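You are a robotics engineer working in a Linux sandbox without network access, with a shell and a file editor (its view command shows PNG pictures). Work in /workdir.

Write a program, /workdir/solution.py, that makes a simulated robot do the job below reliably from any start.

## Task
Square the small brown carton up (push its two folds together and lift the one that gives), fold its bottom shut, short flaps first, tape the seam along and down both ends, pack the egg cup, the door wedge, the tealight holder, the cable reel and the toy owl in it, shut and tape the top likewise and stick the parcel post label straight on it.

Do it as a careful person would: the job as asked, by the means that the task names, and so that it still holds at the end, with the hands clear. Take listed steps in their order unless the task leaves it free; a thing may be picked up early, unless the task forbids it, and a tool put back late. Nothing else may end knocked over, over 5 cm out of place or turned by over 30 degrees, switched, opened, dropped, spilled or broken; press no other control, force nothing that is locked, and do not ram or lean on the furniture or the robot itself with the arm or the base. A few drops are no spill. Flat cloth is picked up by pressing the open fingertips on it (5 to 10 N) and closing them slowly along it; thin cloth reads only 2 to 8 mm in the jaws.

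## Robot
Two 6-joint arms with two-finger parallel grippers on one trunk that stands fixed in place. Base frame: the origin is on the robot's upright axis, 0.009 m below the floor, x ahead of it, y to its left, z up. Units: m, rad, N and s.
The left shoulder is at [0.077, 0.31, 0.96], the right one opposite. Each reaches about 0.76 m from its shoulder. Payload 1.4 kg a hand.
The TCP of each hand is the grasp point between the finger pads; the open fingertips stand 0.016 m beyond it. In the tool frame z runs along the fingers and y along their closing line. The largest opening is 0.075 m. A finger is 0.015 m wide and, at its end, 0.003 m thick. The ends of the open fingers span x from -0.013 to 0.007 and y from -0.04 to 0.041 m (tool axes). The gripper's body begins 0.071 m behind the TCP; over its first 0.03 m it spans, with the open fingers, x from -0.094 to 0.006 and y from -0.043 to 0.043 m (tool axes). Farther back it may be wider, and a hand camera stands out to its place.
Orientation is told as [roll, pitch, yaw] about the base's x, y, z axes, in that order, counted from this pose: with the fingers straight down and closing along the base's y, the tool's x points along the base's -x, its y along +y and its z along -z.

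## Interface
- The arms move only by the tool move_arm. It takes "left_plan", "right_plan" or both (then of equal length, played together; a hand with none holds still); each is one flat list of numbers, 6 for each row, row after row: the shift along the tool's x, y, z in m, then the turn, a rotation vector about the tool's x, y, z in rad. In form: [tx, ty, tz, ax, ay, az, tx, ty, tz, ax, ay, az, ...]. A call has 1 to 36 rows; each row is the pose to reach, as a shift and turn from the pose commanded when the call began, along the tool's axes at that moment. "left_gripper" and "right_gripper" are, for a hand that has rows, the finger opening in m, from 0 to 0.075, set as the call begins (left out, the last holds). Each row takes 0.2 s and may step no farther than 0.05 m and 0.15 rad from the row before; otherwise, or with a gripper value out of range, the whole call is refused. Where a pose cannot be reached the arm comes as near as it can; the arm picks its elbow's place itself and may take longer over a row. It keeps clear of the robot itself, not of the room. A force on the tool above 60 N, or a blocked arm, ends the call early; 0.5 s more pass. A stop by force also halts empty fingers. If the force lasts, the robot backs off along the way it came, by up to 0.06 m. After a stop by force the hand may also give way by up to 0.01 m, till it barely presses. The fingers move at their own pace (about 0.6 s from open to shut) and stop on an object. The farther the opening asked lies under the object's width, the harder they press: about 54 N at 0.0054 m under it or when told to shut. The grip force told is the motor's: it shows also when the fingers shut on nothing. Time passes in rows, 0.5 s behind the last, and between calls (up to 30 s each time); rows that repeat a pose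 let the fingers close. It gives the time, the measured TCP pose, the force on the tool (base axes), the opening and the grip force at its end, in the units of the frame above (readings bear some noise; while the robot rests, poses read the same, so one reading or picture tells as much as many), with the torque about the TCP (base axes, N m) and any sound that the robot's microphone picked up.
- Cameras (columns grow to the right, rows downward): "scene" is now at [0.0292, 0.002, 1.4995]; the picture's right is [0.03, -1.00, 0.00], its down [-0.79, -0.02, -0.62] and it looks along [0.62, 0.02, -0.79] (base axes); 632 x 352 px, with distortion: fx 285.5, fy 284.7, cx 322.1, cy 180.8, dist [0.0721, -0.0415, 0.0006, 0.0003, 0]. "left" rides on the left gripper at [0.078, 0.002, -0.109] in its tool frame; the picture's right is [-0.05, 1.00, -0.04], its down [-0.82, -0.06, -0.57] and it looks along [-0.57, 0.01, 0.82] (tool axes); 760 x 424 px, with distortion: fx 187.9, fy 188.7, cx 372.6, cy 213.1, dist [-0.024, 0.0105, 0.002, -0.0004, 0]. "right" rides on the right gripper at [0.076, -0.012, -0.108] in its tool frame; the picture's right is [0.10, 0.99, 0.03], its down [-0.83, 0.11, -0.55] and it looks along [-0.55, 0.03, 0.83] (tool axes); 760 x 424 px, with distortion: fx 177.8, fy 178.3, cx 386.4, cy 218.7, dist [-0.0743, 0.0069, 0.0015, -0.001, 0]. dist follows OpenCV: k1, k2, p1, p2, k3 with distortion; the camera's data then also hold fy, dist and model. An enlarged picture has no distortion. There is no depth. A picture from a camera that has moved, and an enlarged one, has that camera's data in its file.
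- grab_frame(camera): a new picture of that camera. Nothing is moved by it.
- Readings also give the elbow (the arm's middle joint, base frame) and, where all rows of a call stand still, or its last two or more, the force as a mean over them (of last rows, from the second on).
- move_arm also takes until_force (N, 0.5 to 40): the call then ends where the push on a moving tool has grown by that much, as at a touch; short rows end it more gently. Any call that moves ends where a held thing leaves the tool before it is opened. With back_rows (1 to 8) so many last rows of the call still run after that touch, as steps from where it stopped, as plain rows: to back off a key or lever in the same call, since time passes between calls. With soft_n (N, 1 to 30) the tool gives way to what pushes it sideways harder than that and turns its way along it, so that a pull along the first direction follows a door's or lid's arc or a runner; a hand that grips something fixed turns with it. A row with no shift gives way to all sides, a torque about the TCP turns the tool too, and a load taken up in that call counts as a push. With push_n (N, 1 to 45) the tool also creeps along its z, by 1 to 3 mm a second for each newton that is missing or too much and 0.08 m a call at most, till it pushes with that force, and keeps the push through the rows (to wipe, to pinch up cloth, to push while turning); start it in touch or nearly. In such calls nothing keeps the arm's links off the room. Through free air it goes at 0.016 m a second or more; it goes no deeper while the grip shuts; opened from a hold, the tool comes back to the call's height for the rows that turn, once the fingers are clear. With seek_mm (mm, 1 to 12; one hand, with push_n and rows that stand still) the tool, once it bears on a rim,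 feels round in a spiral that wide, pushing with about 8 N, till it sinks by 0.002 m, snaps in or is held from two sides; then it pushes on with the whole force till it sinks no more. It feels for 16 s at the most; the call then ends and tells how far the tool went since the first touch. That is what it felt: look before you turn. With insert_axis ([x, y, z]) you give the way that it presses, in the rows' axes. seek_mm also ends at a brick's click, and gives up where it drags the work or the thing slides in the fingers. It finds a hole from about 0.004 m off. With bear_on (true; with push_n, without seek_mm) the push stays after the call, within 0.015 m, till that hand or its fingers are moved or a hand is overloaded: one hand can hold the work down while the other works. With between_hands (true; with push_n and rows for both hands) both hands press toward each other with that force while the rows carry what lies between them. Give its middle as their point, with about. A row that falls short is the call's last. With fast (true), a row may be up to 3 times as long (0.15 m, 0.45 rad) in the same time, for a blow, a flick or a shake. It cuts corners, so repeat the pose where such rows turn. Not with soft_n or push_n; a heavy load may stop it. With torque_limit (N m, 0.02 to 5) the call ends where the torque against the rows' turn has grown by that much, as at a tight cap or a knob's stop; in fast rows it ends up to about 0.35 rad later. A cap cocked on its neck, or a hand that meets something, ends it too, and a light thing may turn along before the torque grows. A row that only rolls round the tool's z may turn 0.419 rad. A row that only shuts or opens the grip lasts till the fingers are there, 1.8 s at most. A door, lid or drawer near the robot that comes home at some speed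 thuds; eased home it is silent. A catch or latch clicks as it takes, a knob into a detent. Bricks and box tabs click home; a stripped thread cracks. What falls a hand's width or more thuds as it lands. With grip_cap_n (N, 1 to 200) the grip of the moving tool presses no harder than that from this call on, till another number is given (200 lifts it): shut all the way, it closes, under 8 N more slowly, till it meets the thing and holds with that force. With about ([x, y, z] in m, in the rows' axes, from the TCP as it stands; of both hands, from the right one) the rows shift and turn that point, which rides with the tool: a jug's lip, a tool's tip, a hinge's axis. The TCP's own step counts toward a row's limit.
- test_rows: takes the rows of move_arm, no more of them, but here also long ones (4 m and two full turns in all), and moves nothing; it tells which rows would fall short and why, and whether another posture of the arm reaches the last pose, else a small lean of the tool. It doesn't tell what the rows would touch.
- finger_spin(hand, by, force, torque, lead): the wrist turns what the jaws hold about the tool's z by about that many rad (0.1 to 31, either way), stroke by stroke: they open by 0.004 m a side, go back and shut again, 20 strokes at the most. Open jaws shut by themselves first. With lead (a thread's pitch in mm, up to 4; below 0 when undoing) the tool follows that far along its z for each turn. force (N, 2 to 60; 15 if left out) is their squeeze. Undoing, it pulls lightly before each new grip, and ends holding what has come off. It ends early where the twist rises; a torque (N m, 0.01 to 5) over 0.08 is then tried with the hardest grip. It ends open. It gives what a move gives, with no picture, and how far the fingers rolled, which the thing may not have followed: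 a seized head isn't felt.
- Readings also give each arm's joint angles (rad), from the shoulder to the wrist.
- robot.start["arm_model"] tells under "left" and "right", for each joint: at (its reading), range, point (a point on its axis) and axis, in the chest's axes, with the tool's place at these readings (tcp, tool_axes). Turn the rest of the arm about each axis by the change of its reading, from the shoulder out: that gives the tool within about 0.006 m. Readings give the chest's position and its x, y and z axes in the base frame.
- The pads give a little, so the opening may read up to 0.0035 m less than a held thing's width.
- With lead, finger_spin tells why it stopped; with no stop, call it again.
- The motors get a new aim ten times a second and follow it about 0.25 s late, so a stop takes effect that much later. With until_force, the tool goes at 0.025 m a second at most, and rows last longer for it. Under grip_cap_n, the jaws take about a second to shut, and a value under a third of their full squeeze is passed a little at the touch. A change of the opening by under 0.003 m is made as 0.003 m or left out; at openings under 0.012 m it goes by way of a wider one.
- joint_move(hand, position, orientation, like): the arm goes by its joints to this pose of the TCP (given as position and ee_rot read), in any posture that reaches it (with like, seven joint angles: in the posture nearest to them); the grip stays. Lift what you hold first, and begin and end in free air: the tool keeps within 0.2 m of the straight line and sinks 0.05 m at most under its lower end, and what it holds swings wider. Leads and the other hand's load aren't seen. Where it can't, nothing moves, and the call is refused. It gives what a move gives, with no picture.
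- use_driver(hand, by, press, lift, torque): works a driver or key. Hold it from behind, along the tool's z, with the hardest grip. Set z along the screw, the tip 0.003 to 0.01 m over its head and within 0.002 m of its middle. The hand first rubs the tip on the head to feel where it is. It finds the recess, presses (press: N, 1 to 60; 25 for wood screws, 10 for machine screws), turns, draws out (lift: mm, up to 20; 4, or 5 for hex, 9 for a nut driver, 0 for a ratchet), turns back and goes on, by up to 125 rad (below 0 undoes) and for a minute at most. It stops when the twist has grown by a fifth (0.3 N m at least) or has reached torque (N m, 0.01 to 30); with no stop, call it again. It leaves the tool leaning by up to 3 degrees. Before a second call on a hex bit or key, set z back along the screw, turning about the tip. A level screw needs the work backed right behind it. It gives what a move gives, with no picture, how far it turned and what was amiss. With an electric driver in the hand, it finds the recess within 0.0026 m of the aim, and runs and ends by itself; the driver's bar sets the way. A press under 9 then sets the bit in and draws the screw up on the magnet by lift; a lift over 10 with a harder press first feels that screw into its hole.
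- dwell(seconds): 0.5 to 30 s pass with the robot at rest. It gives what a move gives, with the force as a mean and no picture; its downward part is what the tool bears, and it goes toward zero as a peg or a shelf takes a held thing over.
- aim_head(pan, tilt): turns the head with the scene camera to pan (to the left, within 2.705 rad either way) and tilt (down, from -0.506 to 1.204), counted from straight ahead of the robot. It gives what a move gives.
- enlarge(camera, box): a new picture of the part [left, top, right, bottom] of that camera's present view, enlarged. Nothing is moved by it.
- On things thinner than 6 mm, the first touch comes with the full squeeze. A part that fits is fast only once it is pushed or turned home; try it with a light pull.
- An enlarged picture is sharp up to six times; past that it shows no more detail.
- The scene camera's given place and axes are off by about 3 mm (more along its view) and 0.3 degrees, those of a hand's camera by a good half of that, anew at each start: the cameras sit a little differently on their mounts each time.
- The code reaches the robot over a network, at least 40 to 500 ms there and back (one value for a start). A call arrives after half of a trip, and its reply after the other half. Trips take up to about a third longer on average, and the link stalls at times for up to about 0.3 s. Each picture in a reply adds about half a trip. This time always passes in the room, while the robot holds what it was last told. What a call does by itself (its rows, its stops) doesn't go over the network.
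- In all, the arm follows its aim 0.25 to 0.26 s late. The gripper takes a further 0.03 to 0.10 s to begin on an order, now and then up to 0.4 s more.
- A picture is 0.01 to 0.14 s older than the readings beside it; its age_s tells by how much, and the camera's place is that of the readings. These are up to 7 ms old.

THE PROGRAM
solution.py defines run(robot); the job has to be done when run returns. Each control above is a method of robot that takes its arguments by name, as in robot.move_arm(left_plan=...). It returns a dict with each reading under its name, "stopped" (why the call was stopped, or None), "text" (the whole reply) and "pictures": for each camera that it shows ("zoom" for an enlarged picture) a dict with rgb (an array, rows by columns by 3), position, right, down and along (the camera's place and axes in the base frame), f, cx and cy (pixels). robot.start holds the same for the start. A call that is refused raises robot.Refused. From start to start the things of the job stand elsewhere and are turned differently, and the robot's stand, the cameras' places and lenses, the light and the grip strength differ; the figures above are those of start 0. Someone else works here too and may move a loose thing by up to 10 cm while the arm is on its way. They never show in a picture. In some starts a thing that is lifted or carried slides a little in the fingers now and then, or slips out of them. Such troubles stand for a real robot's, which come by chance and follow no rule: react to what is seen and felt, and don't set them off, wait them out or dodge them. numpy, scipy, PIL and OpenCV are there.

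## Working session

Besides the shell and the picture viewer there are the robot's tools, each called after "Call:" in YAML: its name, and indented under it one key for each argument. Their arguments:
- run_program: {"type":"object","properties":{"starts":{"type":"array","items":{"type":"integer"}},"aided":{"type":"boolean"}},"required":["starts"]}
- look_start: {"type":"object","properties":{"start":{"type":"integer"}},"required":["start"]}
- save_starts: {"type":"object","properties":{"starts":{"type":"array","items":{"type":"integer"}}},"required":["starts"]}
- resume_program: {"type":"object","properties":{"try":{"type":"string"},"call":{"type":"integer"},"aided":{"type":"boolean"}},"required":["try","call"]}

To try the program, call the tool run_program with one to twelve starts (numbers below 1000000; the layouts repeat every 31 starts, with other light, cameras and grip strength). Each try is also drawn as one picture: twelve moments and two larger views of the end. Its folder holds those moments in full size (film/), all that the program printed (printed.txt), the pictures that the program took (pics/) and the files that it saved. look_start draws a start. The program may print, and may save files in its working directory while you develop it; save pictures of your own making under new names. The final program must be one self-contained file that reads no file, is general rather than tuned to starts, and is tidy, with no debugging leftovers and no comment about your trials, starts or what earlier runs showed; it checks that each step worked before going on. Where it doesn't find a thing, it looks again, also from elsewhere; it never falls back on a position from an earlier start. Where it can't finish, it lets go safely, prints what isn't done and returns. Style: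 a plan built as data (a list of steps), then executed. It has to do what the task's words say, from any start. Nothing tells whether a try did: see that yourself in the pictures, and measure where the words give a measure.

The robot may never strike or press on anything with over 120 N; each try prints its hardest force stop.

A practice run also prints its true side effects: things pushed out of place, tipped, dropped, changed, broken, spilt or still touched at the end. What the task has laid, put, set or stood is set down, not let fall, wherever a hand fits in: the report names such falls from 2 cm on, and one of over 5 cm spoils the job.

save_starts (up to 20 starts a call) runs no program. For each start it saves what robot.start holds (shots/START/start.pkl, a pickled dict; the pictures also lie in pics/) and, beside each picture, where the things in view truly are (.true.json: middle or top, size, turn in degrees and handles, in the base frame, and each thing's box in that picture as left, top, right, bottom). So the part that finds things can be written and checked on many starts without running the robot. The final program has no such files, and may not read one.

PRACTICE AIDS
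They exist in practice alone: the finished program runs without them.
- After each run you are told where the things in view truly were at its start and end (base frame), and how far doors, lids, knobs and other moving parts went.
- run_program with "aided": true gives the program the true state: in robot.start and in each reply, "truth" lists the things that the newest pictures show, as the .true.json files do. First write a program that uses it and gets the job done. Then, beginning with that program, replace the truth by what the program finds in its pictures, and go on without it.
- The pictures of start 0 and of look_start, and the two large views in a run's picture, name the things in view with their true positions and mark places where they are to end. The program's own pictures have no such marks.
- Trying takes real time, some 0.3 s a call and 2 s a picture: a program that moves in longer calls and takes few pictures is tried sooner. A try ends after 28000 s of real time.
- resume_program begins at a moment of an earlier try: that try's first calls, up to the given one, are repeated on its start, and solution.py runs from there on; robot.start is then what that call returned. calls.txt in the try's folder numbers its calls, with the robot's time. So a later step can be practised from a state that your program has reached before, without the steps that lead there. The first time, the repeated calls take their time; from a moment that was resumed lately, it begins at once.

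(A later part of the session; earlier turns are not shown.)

```bash
cd /workdir && ls -la . src exp
```

```text
.:
total 140
drwxr-xr-x 10 agent agent  4096 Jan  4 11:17 .
drwxr-xr-x 22 root  root   4096 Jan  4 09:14 ..
-rwxr-xr-x  1 agent agent   440 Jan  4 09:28 build.py
drwxr-xr-x  2 agent agent  4096 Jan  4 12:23 exp
-rwxr-xr-x  1 agent agent   297 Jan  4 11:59 lg
-rwxr-xr-x  1 agent agent   148 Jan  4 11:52 mk
-rwxr-xr-x  1 agent agent   680 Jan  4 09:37 mont.py
drwxr-xr-x  5 agent agent  4096 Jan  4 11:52 old
drwxr-xr-x  2 agent agent  4096 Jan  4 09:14 pics
drwxr-xr-x 52 agent agent  4096 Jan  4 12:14 runs
drwxr-xr-x 33 agent agent  4096 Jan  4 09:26 shots
-rw-r--r--  1 agent agent 65975 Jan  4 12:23 solution.py
drwxr-xr-x  2 agent agent  4096 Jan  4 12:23 src
drwxr-xr-x  3 agent agent  4096 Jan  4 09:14 start0
drwxr-xr-x  3 agent agent  4096 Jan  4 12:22 tmp
-rwxr-xr-x  1 agent agent   618 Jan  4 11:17 zs

exp:
total 88
drwxr-xr-x  2 agent agent  4096 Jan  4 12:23 .
drwxr-xr-x 10 agent agent  4096 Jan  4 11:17 ..
-rw-r--r--  1 agent agent 12883 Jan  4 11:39 base.py
-rw-r--r--  1 agent agent  1364 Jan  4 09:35 e1.py
-rw-r--r--  1 agent agent  1247 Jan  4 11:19 e10.py
-rw-r--r--  1 agent agent  1402 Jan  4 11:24 e11.py
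-rw-r--r--  1 agent agent   993 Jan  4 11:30 e12.py
-rw-r--r--  1 agent agent  1328 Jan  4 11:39 e13.py
-rw-r--r--  1 agent agent   652 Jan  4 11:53 e14.py
-rw-r--r--  1 agent agent   395 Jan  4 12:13 e15.py
-rw-r--r--  1 agent agent   581 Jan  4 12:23 e16.py
-rw-r--r--  1 agent agent  2591 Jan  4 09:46 e2.py
-rw-r--r--  1 agent agent  1638 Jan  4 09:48 e3.py
-rw-r--r--  1 agent agent  1721 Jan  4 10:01 e4.py
-rw-r--r--  1 agent agent  1288 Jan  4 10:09 e5.py
-rw-r--r--  1 agent agent  1067 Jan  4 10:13 e6.py
-rw-r--r--  1 agent agent    93 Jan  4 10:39 e7.py
-rw-r--r--  1 agent agent  1269 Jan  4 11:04 e8.py
-rw-r--r--  1 agent agent  1652 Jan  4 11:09 e9.py

src:
total 116
drwxr-xr-x  2 agent agent  4096 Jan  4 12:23 .
drwxr-xr-x 10 agent agent  4096 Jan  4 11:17 ..
-rw-r--r--  1 agent agent  2064 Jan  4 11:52 bench0.py
-rw-r--r--  1 agent agent  3328 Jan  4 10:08 calib.py
-rw-r--r--  1 agent agent  4403 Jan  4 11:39 dev.py
-rw-r--r--  1 agent agent  1982 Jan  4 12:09 fake.py
-rw-r--r--  1 agent agent  4140 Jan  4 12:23 fold.py
-rw-r--r--  1 agent agent  6148 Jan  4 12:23 handle.py
-rw-r--r--  1 agent agent  8309 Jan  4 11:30 kin.py
-rw-r--r--  1 agent agent  5963 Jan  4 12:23 pack.py
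-rw-r--r--  1 agent agent 12402 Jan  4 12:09 rig.py
-rw-r--r--  1 agent agent  9396 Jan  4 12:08 see.py
-rw-r--r--  1 agent agent  4124 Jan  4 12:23 tape.py
-rw-r--r--  1 agent agent  4315 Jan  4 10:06 tools.py
-rw-r--r--  1 agent agent  5358 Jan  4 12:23 touch.py
```

```bash
cd /workdir && wc -l src/*.py exp/*.py && cat mk && cat exp/e16.py && cat src/fold.py
```

```text
    30 src/bench0.py
    65 src/calib.py
    78 src/dev.py
    34 src/fake.py
    79 src/fold.py
   127 src/handle.py
   227 src/kin.py
   119 src/pack.py
   239 src/rig.py
   196 src/see.py
    79 src/tape.py
    78 src/tools.py
   117 src/touch.py
   178 exp/base.py
    30 exp/e1.py
    17 exp/e10.py
    18 exp/e11.py
    17 exp/e12.py
    19 exp/e13.py
     8 exp/e14.py
     8 exp/e15.py
     9 exp/e16.py
    39 exp/e2.py
    27 exp/e3.py
    31 exp/e4.py
    19 exp/e5.py
    14 exp/e6.py
     3 exp/e7.py
    22 exp/e8.py
    24 exp/e9.py
  1951 total
#!/bin/bash
cd /workdir; ./build.py kin rig see calib touch dev bench0 handle tape $(ls src/pack.py src/label.py src/fold.py 2>/dev/null) exp/$1.py
def run(robot):
    b=again(robot,'044',460); g=b.rig; real=bool(robot.start['truth'])
    set_carton(b,b.spot,-90*DEG)
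    crease_short_flap(b,0); crease_short_flap(b,1); set_short_flaps(b,138,90); checkpoint(g,b,'short')
    fold_long_flaps(b); checkpoint(g,b,'long')
    if real and min(g.T[n+' top flap']['now'] for n in ('front','back'))<40: return
    take_gun(b); lay_strip(b); park(g,['left']); lay_gun(b,g.G2); b.find_carton(); checkpoint(g,b,'one')
    half_turn(b)
    take_gun(b); lay_strip(b); park(g,['left']); lay_gun(b,g.G2); b.find_carton(); checkpoint(g,b,'two')
from handle import *  # LOCAL

# ---------------------------------------------------------------- folding the flaps


def wait(rig, seconds):
    for _ in range(math.ceil(seconds / 30)):
        rig.call('dwell', seconds=min(seconds, 30))


def lift_off(bench, carton):
    """Takes both hands up and away from the carton, which should now be like this, and looks at it."""
    rig = bench.rig
    rig.move({h: [eased(rig.aim[h]), rig.aim[h].moved(0.07 * UP)] for h in HANDS}, step=0.015)
    bench.expect(carton)
    park(rig)
    return bench.find_carton()


def crease_short_flap(bench, side):
    """One hand folds a short flap in while the other backs the opposite wall."""
    rig, carton = bench.rig, bench.carton
    angles = np.linspace(carton.flaps[1, side] / DEG, 90, 6)
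    cartons = [carton.folded({side: angle}) for angle in angles]
    hand = HANDS[side]
    ways = steer(rig, {hand: [Touch(*c.on_flap(side, min(4, 1 + 2 * k))) for k, c in enumerate(cartons)],
                       OTHER[hand]: [Touch(*carton.on_wall(side ^ 1, 0.3 + min(4, 1 + 2 * k) * math.cos(angle * DEG), 0.03))
                                     for k, angle in enumerate(angles)]}, [c.panels() for c in cartons])
    stroke(rig, ways)
    peek(bench, 'creased')  # DEV
    rig.move({hand: [eased(aim) for aim in ways[hand][:1:-1]] + [eased(ways[hand][2], 0.02)],
              OTHER[hand]: eased(ways[OTHER[hand]][-1], 0.025)}, step=0.015)
    bench.expect(carton.folded({side: 47}))
    bench.find_carton()


def set_short_flaps(bench, peak, seconds):
    """Card springs back, so both short flaps are bent well past level and held there."""
    rig, carton = bench.rig, bench.carton
    cartons = [carton.folded({LEFT_END: angle, RIGHT_END: angle}) for angle in np.linspace(carton.flaps[1, :2].min() / DEG, peak, 7)]
    ways = steer(rig, {hand: [Touch(*c.on_flap(side, min(4, 1 + 1.5 * k))) for k, c in enumerate(cartons)]
                       for side, hand in enumerate(HANDS)}, [c.panels() for c in cartons])
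    stroke(rig, ways)
    peek(bench, 'peak')  # DEV
    wait(rig, seconds)
    state(bench, 'held')  # DEV
    rig.move({h: [eased(aim, 0.004) for aim in ways[h][:1:-1]] for h in HANDS}, step=0.012)
    lift_off(bench, carton.folded({LEFT_END: 90, RIGHT_END: 90}))


def fold_long_flaps(bench):
    """The right hand draws the far flap in by its edge and pins it while the left one folds the near flap."""
    rig, carton = bench.rig, bench.carton
    ahead = carton.lid().R[:, 1]

    def drawing(angle, force):
        bent = carton.folded({FAR: angle})
        share = np.clip((angle - 40) / 40, 0, 1)
        over_edge = bent.on_flap(FAR, 0, Carton.FLAP, -0.05)[0] + 0.02 * ahead - 0.012 * UP
        return Touch((1 - share) * over_edge + share * bent.on_flap(FAR, 0, 0.055, -0.05)[0],
                     -force * unit((1 - share) * ahead + UP), leaning(ahead, 40 * DEG) if angle < 50 else None)

    angles, forces = (carton.flaps[1, FAR] / DEG, 25, 45, 68, 90), (1, 6, 6, 6, 8)
    drawn = [drawing(*pair) for pair in zip(angles, forces)]
    scenes = [carton.folded({FAR: 90}).panels()] * len(drawn)
    ways = steer(rig, {'left': [Touch(*carton.on_wall(NEAR, 0.5 - t.force @ ahead, 0.03, 0.02)) for t in drawn], 'right': drawn}, scenes)
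    stroke(rig, {h: w[:1] for h, w in ways.items()})
    for k in range(1, 5):  # DEV
        rig.move({h: w[k] for h, w in ways.items()}, step=0.01, rest=1); peek(bench, k)  # DEV
    rig.move({'left': eased(ways['left'][-1], 0.025), 'right': Aim(ways['right'][-1], -20 * UP)}, step=0.012)
    bench.expect(carton.folded({FAR: 90}))
    cartons = [carton.folded({FAR: 90, NEAR: angle}) for angle in np.linspace(carton.flaps[1, NEAR] / DEG, 90, 6)]
    ways = steer(rig, {'left': [Touch(*c.on_flap(NEAR, force, 0.06, -0.02)) for c, force in zip(cartons, (1, 5, 6, 6, 6, 10))]},
                 [c.panels() for c in cartons])
    stroke(rig, {h: w[:1] for h, w in ways.items()})
    for k in range(1, 6):  # DEV
        rig.move({h: w[k] for h, w in ways.items()}, step=0.01, rest=1); peek(bench, k)  # DEV
    wait(rig, 30)
    lift_off(bench, carton.folded({FAR: 52, NEAR: 52}))
```

```bash
cd /workdir && cat src/kin.py src/rig.py
```

```text
import copy
import itertools
import math

import cv2
import numpy as np
from scipy.optimize import least_squares
from scipy.spatial.transform import Rotation

# ---------------------------------------------------------------- geometry

AHEAD, LEFT, UP = np.eye(3)
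R_DOWN = np.diag([-1.0, 1.0, -1.0])
DEG = math.pi / 180
HANDS = ('left', 'right')
OTHER = {'left': 'right', 'right': 'left'}


class Failed(Exception):
    """A step could not be done."""


def vec(*a):
    return np.array(a, float)


def norm(v):
    return np.linalg.norm(v, axis=-1)


def unit(v):
    v = np.asarray(v, float)
    return v / np.maximum(norm(v), 1e-12)[..., None]


def rotv(v):
    return cv2.Rodrigues(np.asarray(v, float))[0]


def rot(axis, angle):
    return rotv(np.asarray(axis, float) * float(angle))


def rlog(R):
    return Rotation.from_matrix(R).as_rotvec()


def spins(axis, angles):
    """Rotations about one coordinate axis, for an array of angles."""
    i, j = (axis + 1) % 3, (axis + 2) % 3
    R = np.zeros(np.shape(angles) + (3, 3))
    R[..., axis, axis] = 1
    R[..., i, i] = R[..., j, j] = np.cos(angles)
    R[..., j, i] = np.sin(angles)
    R[..., i, j] = -R[..., j, i]
    return R


def from_rpy(rpy):
    return Rotation.from_euler('xyz', rpy).as_matrix() @ R_DOWN


def to_rpy(R):
    return Rotation.from_matrix(R @ R_DOWN).as_euler('xyz')


def axes(z, x):
    """Tool axes with the fingers along z and the camera's side toward x."""
    z = unit(z)
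    y = unit(np.cross(z, x))
    return np.column_stack([np.cross(y, z), y, z])


def heading(yaw):
    return vec(math.cos(yaw), math.sin(yaw), 0)


def bearing(v):
    return math.atan2(v[1], v[0])


def leaning(toward, tilt):
    """The downward direction, tilted toward a level one."""
    return math.sin(tilt) * np.asarray(toward) - math.cos(tilt) * UP


def wrap(angle, period=2 * math.pi):
    return (angle + period / 2) % period - period / 2


class Pose:
    """A place and three axes (the columns of R)."""

    def __init__(self, p, R=None):
        self.p = np.array(p, float)
        self.R = np.eye(3) if R is None else np.array(R, float)

    def __mul__(self, other):
        return Pose(self.p + self.R @ other.p, self.R @ other.R)

    def inv(self):
        return Pose(-self.R.T @ self.p, self.R.T)

    def at(self, *local):
        return np.asarray(local[0] if len(local) == 1 else local, float) @ self.R.T + self.p

    def local(self, points):
        return (np.asarray(points, float) - self.p) @ self.R

    def moved(self, shift):
        return Pose(self.p + shift, self.R)

    def back(self, distance):
        return Pose(self.p - distance * self.R[:, 2], self.R)

    def turned(self, axis, angle, about=None):
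        R = rot(axis, angle)
        about = self.p if about is None else about
        return Pose(about + R @ (self.p - about), R @ self.R)

    def toward(self, other, share):
        return Pose(self.p + share * (other.p - self.p), rotv(share * rlog(other.R @ self.R.T)) @ self.R)

    def angle_to(self, other):
        return float(norm(rlog(other.R @ self.R.T)))


class Box:
    """A block, given by the pose of its middle and its half sizes."""
    SIGNS = np.array(list(itertools.product((-1, 1), repeat=3)), float)

    def __init__(self, pose, half):
        self.pose, self.half = pose, np.array(half, float)

    def corners(self):
        return self.pose.at(self.SIGNS * self.half)

    def distance(self, points):
        d = np.abs(self.pose.local(points)) - self.half
        return norm(np.maximum(d, 0)) + np.minimum(d.max(-1), 0)


# ---------------------------------------------------------------- the arms

class Arm:
    """An arm's kinematics. Its joints: swivel, shoulder, elbow, wrist pitch, wrist yaw and roll."""
    LINKS = np.array([[0.02, 0, 0], [0, 0, 0.264], [0.245, 0, 0.06], [0, 0, -0.074], [0, 0, 0], [-0.044, 0, -0.1663]])
    SHAFTS = (2, 1, 1, 1, 0, 2)
    ZERO = vec(0, 0, 1, 1, 0, 0) * math.pi / 2
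    LOW = vec(-2.5, -1.536, 0.035, -1.536, -1.536, -2.059)
    HIGH = vec(2.5, 2.059, 3.054, 1.536, 1.536, 2.059)
    STIFFNESS = vec(80, 80, 80, 10, 10, 10)
    FRICTION = vec(0.3, 1.2, 0.8, 0.05, 0.07, 0.04)
    # balls (x, y, z, radius) that cover a finger and the rest of the hand, in the tool's axes
    FINGER = np.array([[0, .002, .011, .006], [-.004, .003, -.001, .009], [-.001, .006, -.018, .010],
                       [-.018, .005, -.014, .010], [-.005, .009, -.036, .013], [-.033, .008, -.03, .012],
                       [-.008, .014, -.058, .016], [-.048, .012, -.048, .014], [-.072, .014, -.066, .016]])
    HAND = np.array([[x, y, -.088, .02] for x in (-.008, -.043, -.078) for y in (-.027, 0, .027)] +
                    [[-.044, 0, -.12, .032], [-.044, 0, -.166, .045], [.015, 0, -.125, .012],
                     [.045, 0, -.125, .012], [.085, 0, -.122, .028]])

    def __init__(self, hand):
        self.side = 1 if hand == 'right' else -1
        self.shift = np.zeros(3)

    @property
    def base(self):
        return vec(0.06, -0.3 * self.side, 0.96) + self.shift

    def joints(self, reading):
        s = self.side
        return vec(s * reading[0], reading[1], reading[3], reading[4], s * (math.pi / 2 - reading[5]), -s * reading[6])

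    def chain(self, q):
        """The tool's place and axes, and each joint's place and shaft; q may be an array of postures."""
        q = np.asarray(q, float) - self.ZERO
        p, R = self.base + np.zeros(q.shape[:-1] + (3,)), np.eye(3)
        points, shafts = [], []
        for i, shaft in enumerate(self.SHAFTS):
            R = R @ spins(shaft, q[..., i])
            points.append(p)
            shafts.append(R[..., shaft])
            p = p + R @ self.LINKS[i]
        return p, R @ R_DOWN, np.stack(points, -2), np.stack(shafts, -2)

    def forward(self, q):
        return Pose(*self.chain(q)[:2])

    def inverse(self, poses):
        """The postures for a list of poses, and the room (rad) that each has to the arm's limits."""
        return self.solve(np.array([pose.p for pose in poses]), np.array([pose.R for pose in poses]))

    def solve(self, p, R):
        R = R @ R_DOWN
        wrist = p - R @ self.LINKS[5] - self.base
        swivel = np.arctan2(wrist[:, 1], wrist[:, 0])
        M = spins(2, -swivel) @ R
        pitch = wrap(np.arctan2(M[:, 0, 2], M[:, 2, 2]) + 1.0) - 1.0
        link = -self.LINKS[3, 2]
        out = norm(wrist[:, :2]) - self.LINKS[0, 0] + link * np.sin(pitch)
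        up = wrist[:, 2] + link * np.cos(pitch)
        upper, fore = self.LINKS[1, 2], norm(self.LINKS[2])
        cosine = (out ** 2 + up ** 2 - upper ** 2 - fore ** 2) / (2 * upper * fore)
        bend = np.arccos(np.clip(cosine, -1, 1))
        shoulder = np.arctan2(out, up) - np.arctan2(fore * np.sin(bend), upper + fore * np.cos(bend))
        elbow = bend + math.atan2(self.LINKS[2, 2], self.LINKS[2, 0])
        q = np.column_stack([swivel, shoulder, elbow, pitch + math.pi - shoulder - elbow,
                             -np.arcsin(np.clip(M[:, 1, 2], -1, 1)), np.arctan2(M[:, 1, 0], M[:, 1, 1])])
        stretch = 8 * (upper + fore - np.hypot(out, up))
        return q, np.minimum(np.minimum(q - self.LOW, self.HIGH - q).min(1), stretch)

    def torques(self, q, force, point):
        """What the joints must give for the tool to exert this force at a point given in its own axes."""
        p, R, points, shafts = self.chain(q)
        at = p + np.einsum('...ij,...j->...i', R, point)
        return np.einsum('...ji,...i->...j', np.cross(shafts, at[..., None, :] - points), force)

    def balls(self, q, opening, held=None):
        """Middles and radii of balls that cover the fingers (first), the hand, what it holds and the links."""
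        p, R, points, _ = self.chain(q)
        finger = self.FINGER + [0, opening / 2, 0, 0]
        local = np.vstack([finger, finger * [1, -1, 1, 1], self.HAND] + ([] if held is None else [held]))
        middles = [p[..., None, :] + np.einsum('...ij,kj->...ki', R, local[:, :3])]
        for joint, shares in ((1, (0.5, 0.75, 1.0)), (2, (0.25, 0.5, 0.75, 1.0))):
            a, b = points[..., joint, None, :], points[..., joint + 1, None, :]
            middles.append(a + vec(*shares)[:, None] * (b - a))
        return np.concatenate(middles, -2), np.r_[local[:, 3], .045, .045, .06, .065, .05, .04, .045]
from kin import *  # LOCAL


class View:
    """A picture with its camera."""

    def __init__(self, d):
        self.rgb = np.ascontiguousarray(d['rgb']).astype(np.uint8)
        u, _, vt = np.linalg.svd(np.column_stack([d['right'], d['down'], d['along']]))
        self.pose = Pose(d['position'], u @ vt)
        self.K = np.array([[d['f'], 0, d['cx'] - 0.5], [0, d.get('fy', d['f']), d['cy'] - 0.5], [0, 0, 1.0]])
        self.dist = np.array(d.get('dist', np.zeros(5)), float)
        self.h, self.w = self.rgb.shape[:2]

    def project(self, points, pose=None):
        c = (pose or self.pose).local(points)
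        z = np.maximum(c[..., 2], 1e-4)
        x, y = c[..., 0] / z, c[..., 1] / z
        k1, k2, p1, p2, k3 = self.dist
        r2 = np.minimum(x * x + y * y, 6.0)
        g = 1 + r2 * (k1 + r2 * (k2 + r2 * k3))
        xd = x * g + 2 * p1 * x * y + p2 * (r2 + 2 * x * x)
        yd = y * g + p1 * (r2 + 2 * y * y) + 2 * p2 * x * y
        return np.stack([self.K[0, 0] * xd + self.K[0, 2], self.K[1, 1] * yd + self.K[1, 2]], -1)

    def shows(self, points, rim=4):
        uv = self.project(points)
        return (self.pose.local(points)[..., 2] > 0.02) & np.all((uv > rim) & (uv < [self.w - rim, self.h - rim]), -1)

    def rays(self, pixels):
        pixels = np.asarray(pixels, float)
        n = cv2.undistortPointsIter(pixels.reshape(-1, 1, 2), self.K, self.dist, None, None,
                                    (cv2.TERM_CRITERIA_COUNT, 30, 0)).reshape(-1, 2)
        return (np.c_[n, np.ones(len(n))] @ self.pose.R.T).reshape(pixels.shape[:-1] + (3,))

    def on_level(self, pixels, z):
        d = self.rays(pixels)
        return self.pose.p + d * ((z - self.pose.p[2]) / d[..., 2])[..., None]


class Aim(Pose):
    """A pose of the tool, with the force that it is to exert at a point given in its own axes."""

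    def __init__(self, pose, force=None, point=None):
        super().__init__(pose.p, pose.R)
        self.force = np.array(getattr(pose, 'force', (0, 0, 0)) if force is None else force, float)
        self.point = np.array(getattr(pose, 'point', (0, 0, 0.013)) if point is None else point, float)

    def toward(self, other, share):
        return Aim(super().toward(other, share), self.force + share * (other.force - self.force), other.point)


class Rig:
    """The robot's controls, in true poses of the base frame."""

    def __init__(self, robot):
        self.robot = robot
        self.now = robot.start
        self.arm = {h: Arm(h) for h in HANDS}
        self.offset = {h: np.zeros(6) for h in HANDS}
        self.lens = {h: Pose(np.zeros(3)) for h in HANDS}
        self.payload = {h: (0.0, np.zeros(3)) for h in HANDS}
        self.held = {h: None for h in HANDS}
        self.obstacles = {'stand': [Box(Pose([0.045, 0, 0.6]), (0.115, 0.41, 0.295)),
                                    Box(Pose([-0.04, 0, 1.2]), (0.05, 0.05, 0.4))]}
        self.sent = {h: self.reading(h) for h in HANDS}
        self.aim = {h: Aim(self.pose(h)) for h in HANDS}

    def reading(self, hand):
        return Pose(self.now[hand + '_position'], from_rpy(self.now[hand + '_ee_rot']))

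    def read_joints(self, hand):
        return self.arm[hand].joints(self.now[hand + '_joint angles'])

    def joints(self, hand):
        return self.read_joints(hand) + self.offset[hand]

    def pose(self, hand):
        return self.arm[hand].forward(self.joints(hand))

    def width(self, hand):
        return self.now[hand + '_gripper_width']

    def force(self, hand):
        """What the tool exerts at its aim's point, reckoned from how far the soft joints have given way."""
        arm, q, (weight, middle) = self.arm[hand], self.joints(hand), self.payload[hand]
        sent = arm.inverse([self.sent[hand].moved(arm.shift)])[0][0] + self.offset[hand]
        torques = (sent - q) * arm.STIFFNESS - arm.torques(q, weight * UP, middle)
        levers = np.column_stack([arm.torques(q, way, self.aim[hand].point) for way in np.eye(3)])
        return np.linalg.lstsq(levers / arm.FRICTION[:, None], torques / arm.FRICTION, rcond=None)[0]

    def call(self, name, **arguments):
        reply = getattr(self.robot, name)(**arguments)
        if 'left_position' in reply:
            self.now = reply
        return reply

    def look(self, camera, box=None):
        """A new picture, or an enlarged part of it."""
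        if box is None:
            view = View(self.call('grab_frame', camera=camera)['pictures'][camera])
        else:
            view = View(self.call('enlarge', camera=camera, box=[int(round(b)) for b in box])['pictures']['zoom'])
        if camera in HANDS:
            view.mount = self.reading(camera).inv() * view.pose
            view.pose = self.pose(camera) * self.lens[camera] * view.mount
        view.arms = tuple(np.concatenate(part) for part in zip(*(self.balls(h) for h in HANDS)))
        return view

    def balls(self, hand, q=None, opening=None):
        return self.arm[hand].balls(self.joints(hand) if q is None else q,
                                    self.width(hand) if opening is None else opening, self.held[hand])

    def room(self, hand, q, opening=None, ignore=(), other=None):
        """For each of these postures, how far the arm stays from the obstacles, the other arm and itself."""
        middles, radii = self.balls(hand, q, opening)
        gaps = [box.distance(middles) for name, boxes in self.obstacles.items() if name not in ignore for box in boxes]
        if 'arm' not in ignore:
            theirs, sizes = self.balls(OTHER[hand], other)
            gaps.append((norm(middles[:, :, None] - theirs[..., None, :, :]) - sizes).min(-1))
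        own = norm(middles[:, 31:-7, None] - middles[:, None, -7:-2]) - radii[31:-7, None] - radii[-7:-2]
        return np.minimum((np.min(gaps, 0) - radii).min(1), own.min((1, 2)) + 0.02)

    def route(self, hand, start, goal, opening=None, margin=0.02):
        """Postures that lead from start to goal clear of everything: two random trees, then short cuts."""
        ends = np.array([start, goal])
        at_ends = np.minimum(self.room(hand, ends, opening) - 0.002, margin)
        weights = vec(1, 1, 1, 0.6, 0.6, 0.4)

        def line(a, b):
            return np.linspace(a, b, 2 + int(np.abs((b - a) * weights).sum() / 0.06))

        def clear(a, b):
            q = line(a, b)
            need = (at_ends + 0.04 * norm((q[:, None] - ends) * weights)).min(1)
            return np.all(self.room(hand, q, opening) >= np.minimum(need, margin))

        random = np.random.default_rng(0)
        low, high = np.maximum(Arm.LOW + [0, .3, .5, .1, .1, .1], ends.min(0) - 0.9), np.minimum(Arm.HIGH - .1, ends.max(0) + 0.9)
        trees, way = ([[start]], [[goal]]), [start, goal] if clear(start, goal) else None
        for attempt in range(0 if way else 1500):
            mine, theirs = trees if attempt % 2 else trees[::-1]
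            target = low + (high - low) * random.random(6)
            branch = min(mine, key=lambda b: norm((b[-1] - target) * weights))
            new = branch[-1] + (target - branch[-1]) * min(1, random.uniform(0.1, 0.6) / norm((target - branch[-1]) * weights))
            if clear(branch[-1], new):
                mine.append(branch + [new])
                facing = min(theirs, key=lambda b: norm((b[-1] - new) * weights))
                if clear(new, facing[-1]):
                    way = (mine[-1] + facing[::-1])[::1 if attempt % 2 else -1]
                    break
        if way is None:
            raise Failed('the %s arm finds no free way' % hand)
        for _ in range(40 if len(way) > 2 else 0):
            i, j = sorted(random.choice(len(way) - 1, 2, replace=False))
            a, b = (way[k] + random.random() * (way[k + 1] - way[k]) for k in (i, j))
            if clear(a, b):
                way[i + 1:j + 1] = [a, b]
        return np.vstack([np.linspace(a, b, 2 + int(np.abs(b - a).max() / 0.1))[1:] for a, b in zip(way, way[1:])])

    def travel(self, hand, goal, opening=None):
        """Goes through free air to a pose, and sets the fingers on the way."""
        arm = self.arm[hand]
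        q, slack = arm.inverse([self.aim[hand], goal])
        if slack[1] < 0:
            raise Failed('the %s arm cannot reach there' % hand)
        way = self.route(hand, q[0], q[1], max(self.width(hand), opening or 0))
        path = [arm.forward(posture) for posture in way[:-1]] + [goal]
        stopped = self.move({hand: path}, None if opening is None else {hand: opening}, step=0.048, turn=0.14, rest=1)
        if stopped:
            raise Failed('the %s arm was stopped on its way: %s' % (hand, stopped))

    def commands(self, hand, aims):
        """The poses to send so that the soft joints come to rest at these aims."""
        arm = self.arm[hand]
        q, slack = arm.inverse(aims)
        if slack.min() < -0.05:
            raise Failed('the %s arm cannot reach there' % hand)
        weight, middle = self.payload[hand]
        torques = arm.torques(q, np.array([a.force for a in aims]), np.array([a.point for a in aims]))
        torques += arm.torques(q, weight * UP, middle)
        q = q - self.offset[hand] + torques / arm.STIFFNESS
        q = np.clip(q, arm.LOW + [.01, .01, .3, .01, .01, .01], arm.HIGH - 0.01)
        return [Pose(p - arm.shift, R) for p, R in zip(*arm.chain(q)[:2])]

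    def jump(self, hand, pose):
        """Goes to a pose by the joints; this also tells exactly what the arm was last sent."""
        sent = self.commands(hand, [Aim(pose)])[0]
        self.call('joint_move', hand=hand, position=sent.p.tolist(), orientation=to_rpy(sent.R).tolist())
        self.sent[hand], self.aim[hand] = sent, Aim(pose)

    def move(self, paths, grips=None, step=0.03, turn=0.12, rest=0, **options):
        """Plays the hands' lists of aims together; tells why it stopped, if it did."""
        paths = {h: [Aim(a) for a in (p if isinstance(p, list) else [p])] for h, p in paths.items()}
        rows = {h: [] for h in paths}
        last = {h: self.aim[h] for h in paths}
        for i in range(max(len(p) for p in paths.values())):
            goal = {h: p[min(i, len(p) - 1)] for h, p in paths.items()}
            for h, part in self.divide(last, goal, step, turn).items():
                rows[h] += part
            last = goal
        rows = {h: self.commands(h, rows[h]) for h in paths}
        sends = {h: [self.sent[h]] for h in paths}
        for goal in zip(*rows.values()):
            for h, part in self.divide({h: sends[h][-1] for h in paths}, dict(zip(rows, goal)), 0.048, 0.14).items():
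                sends[h] += part
        sends = {h: s[1:] + s[-1:] * rest for h, s in sends.items()}
        for first in range(0, len(sends[h]), 36):
            arguments = dict(options)
            for h in paths:
                steps = [self.sent[h].inv() * s for s in sends[h][first:first + 36]]
                arguments[h + '_plan'] = [float(v) for s in steps for v in (*s.p, *rlog(s.R))]
                if grips and h in grips and first == 0:
                    arguments[h + '_gripper'] = float(grips[h])
            reply = self.call('move_arm', **arguments)
            stopped = reply['stopped'] or ('out of reach' if 'out of reach' in reply['text'] else None)
            for h in paths:
                self.sent[h] = self.reading(h) if stopped else sends[h][first:first + 36][-1]
                self.aim[h] = Aim(self.pose(h)) if stopped else last[h]
            if stopped:
                return stopped
        return None

    @staticmethod
    def divide(starts, goals, step, turn):
        """Equally many rows for each hand, none longer than this step and turn."""
        n = max(max(norm(goals[h].p - starts[h].p) / step, starts[h].angle_to(goals[h]) / turn,
                    norm(Aim(goals[h]).force - Aim(starts[h]).force) / 2.5) for h in goals)
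        n = max(1, math.ceil(n - 1e-6))
        return {h: [starts[h].toward(goals[h], (k + 1) / n) for k in range(n)] for h in goals}

    def true_up(self, hand):
        """Makes up for what the joints' friction has left the tool short of its aim."""
        aim = self.aim[hand]
        self.move({hand: Aim(aim.moved(np.clip(aim.p - self.pose(hand).p, -0.012, 0.012)), aim.force, aim.point)}, rest=1)
        self.aim[hand] = aim

    def grip(self, hand, width, rows=4, **options):
        return self.move({hand: [self.aim[hand]] * rows}, {hand: width}, **options)
```

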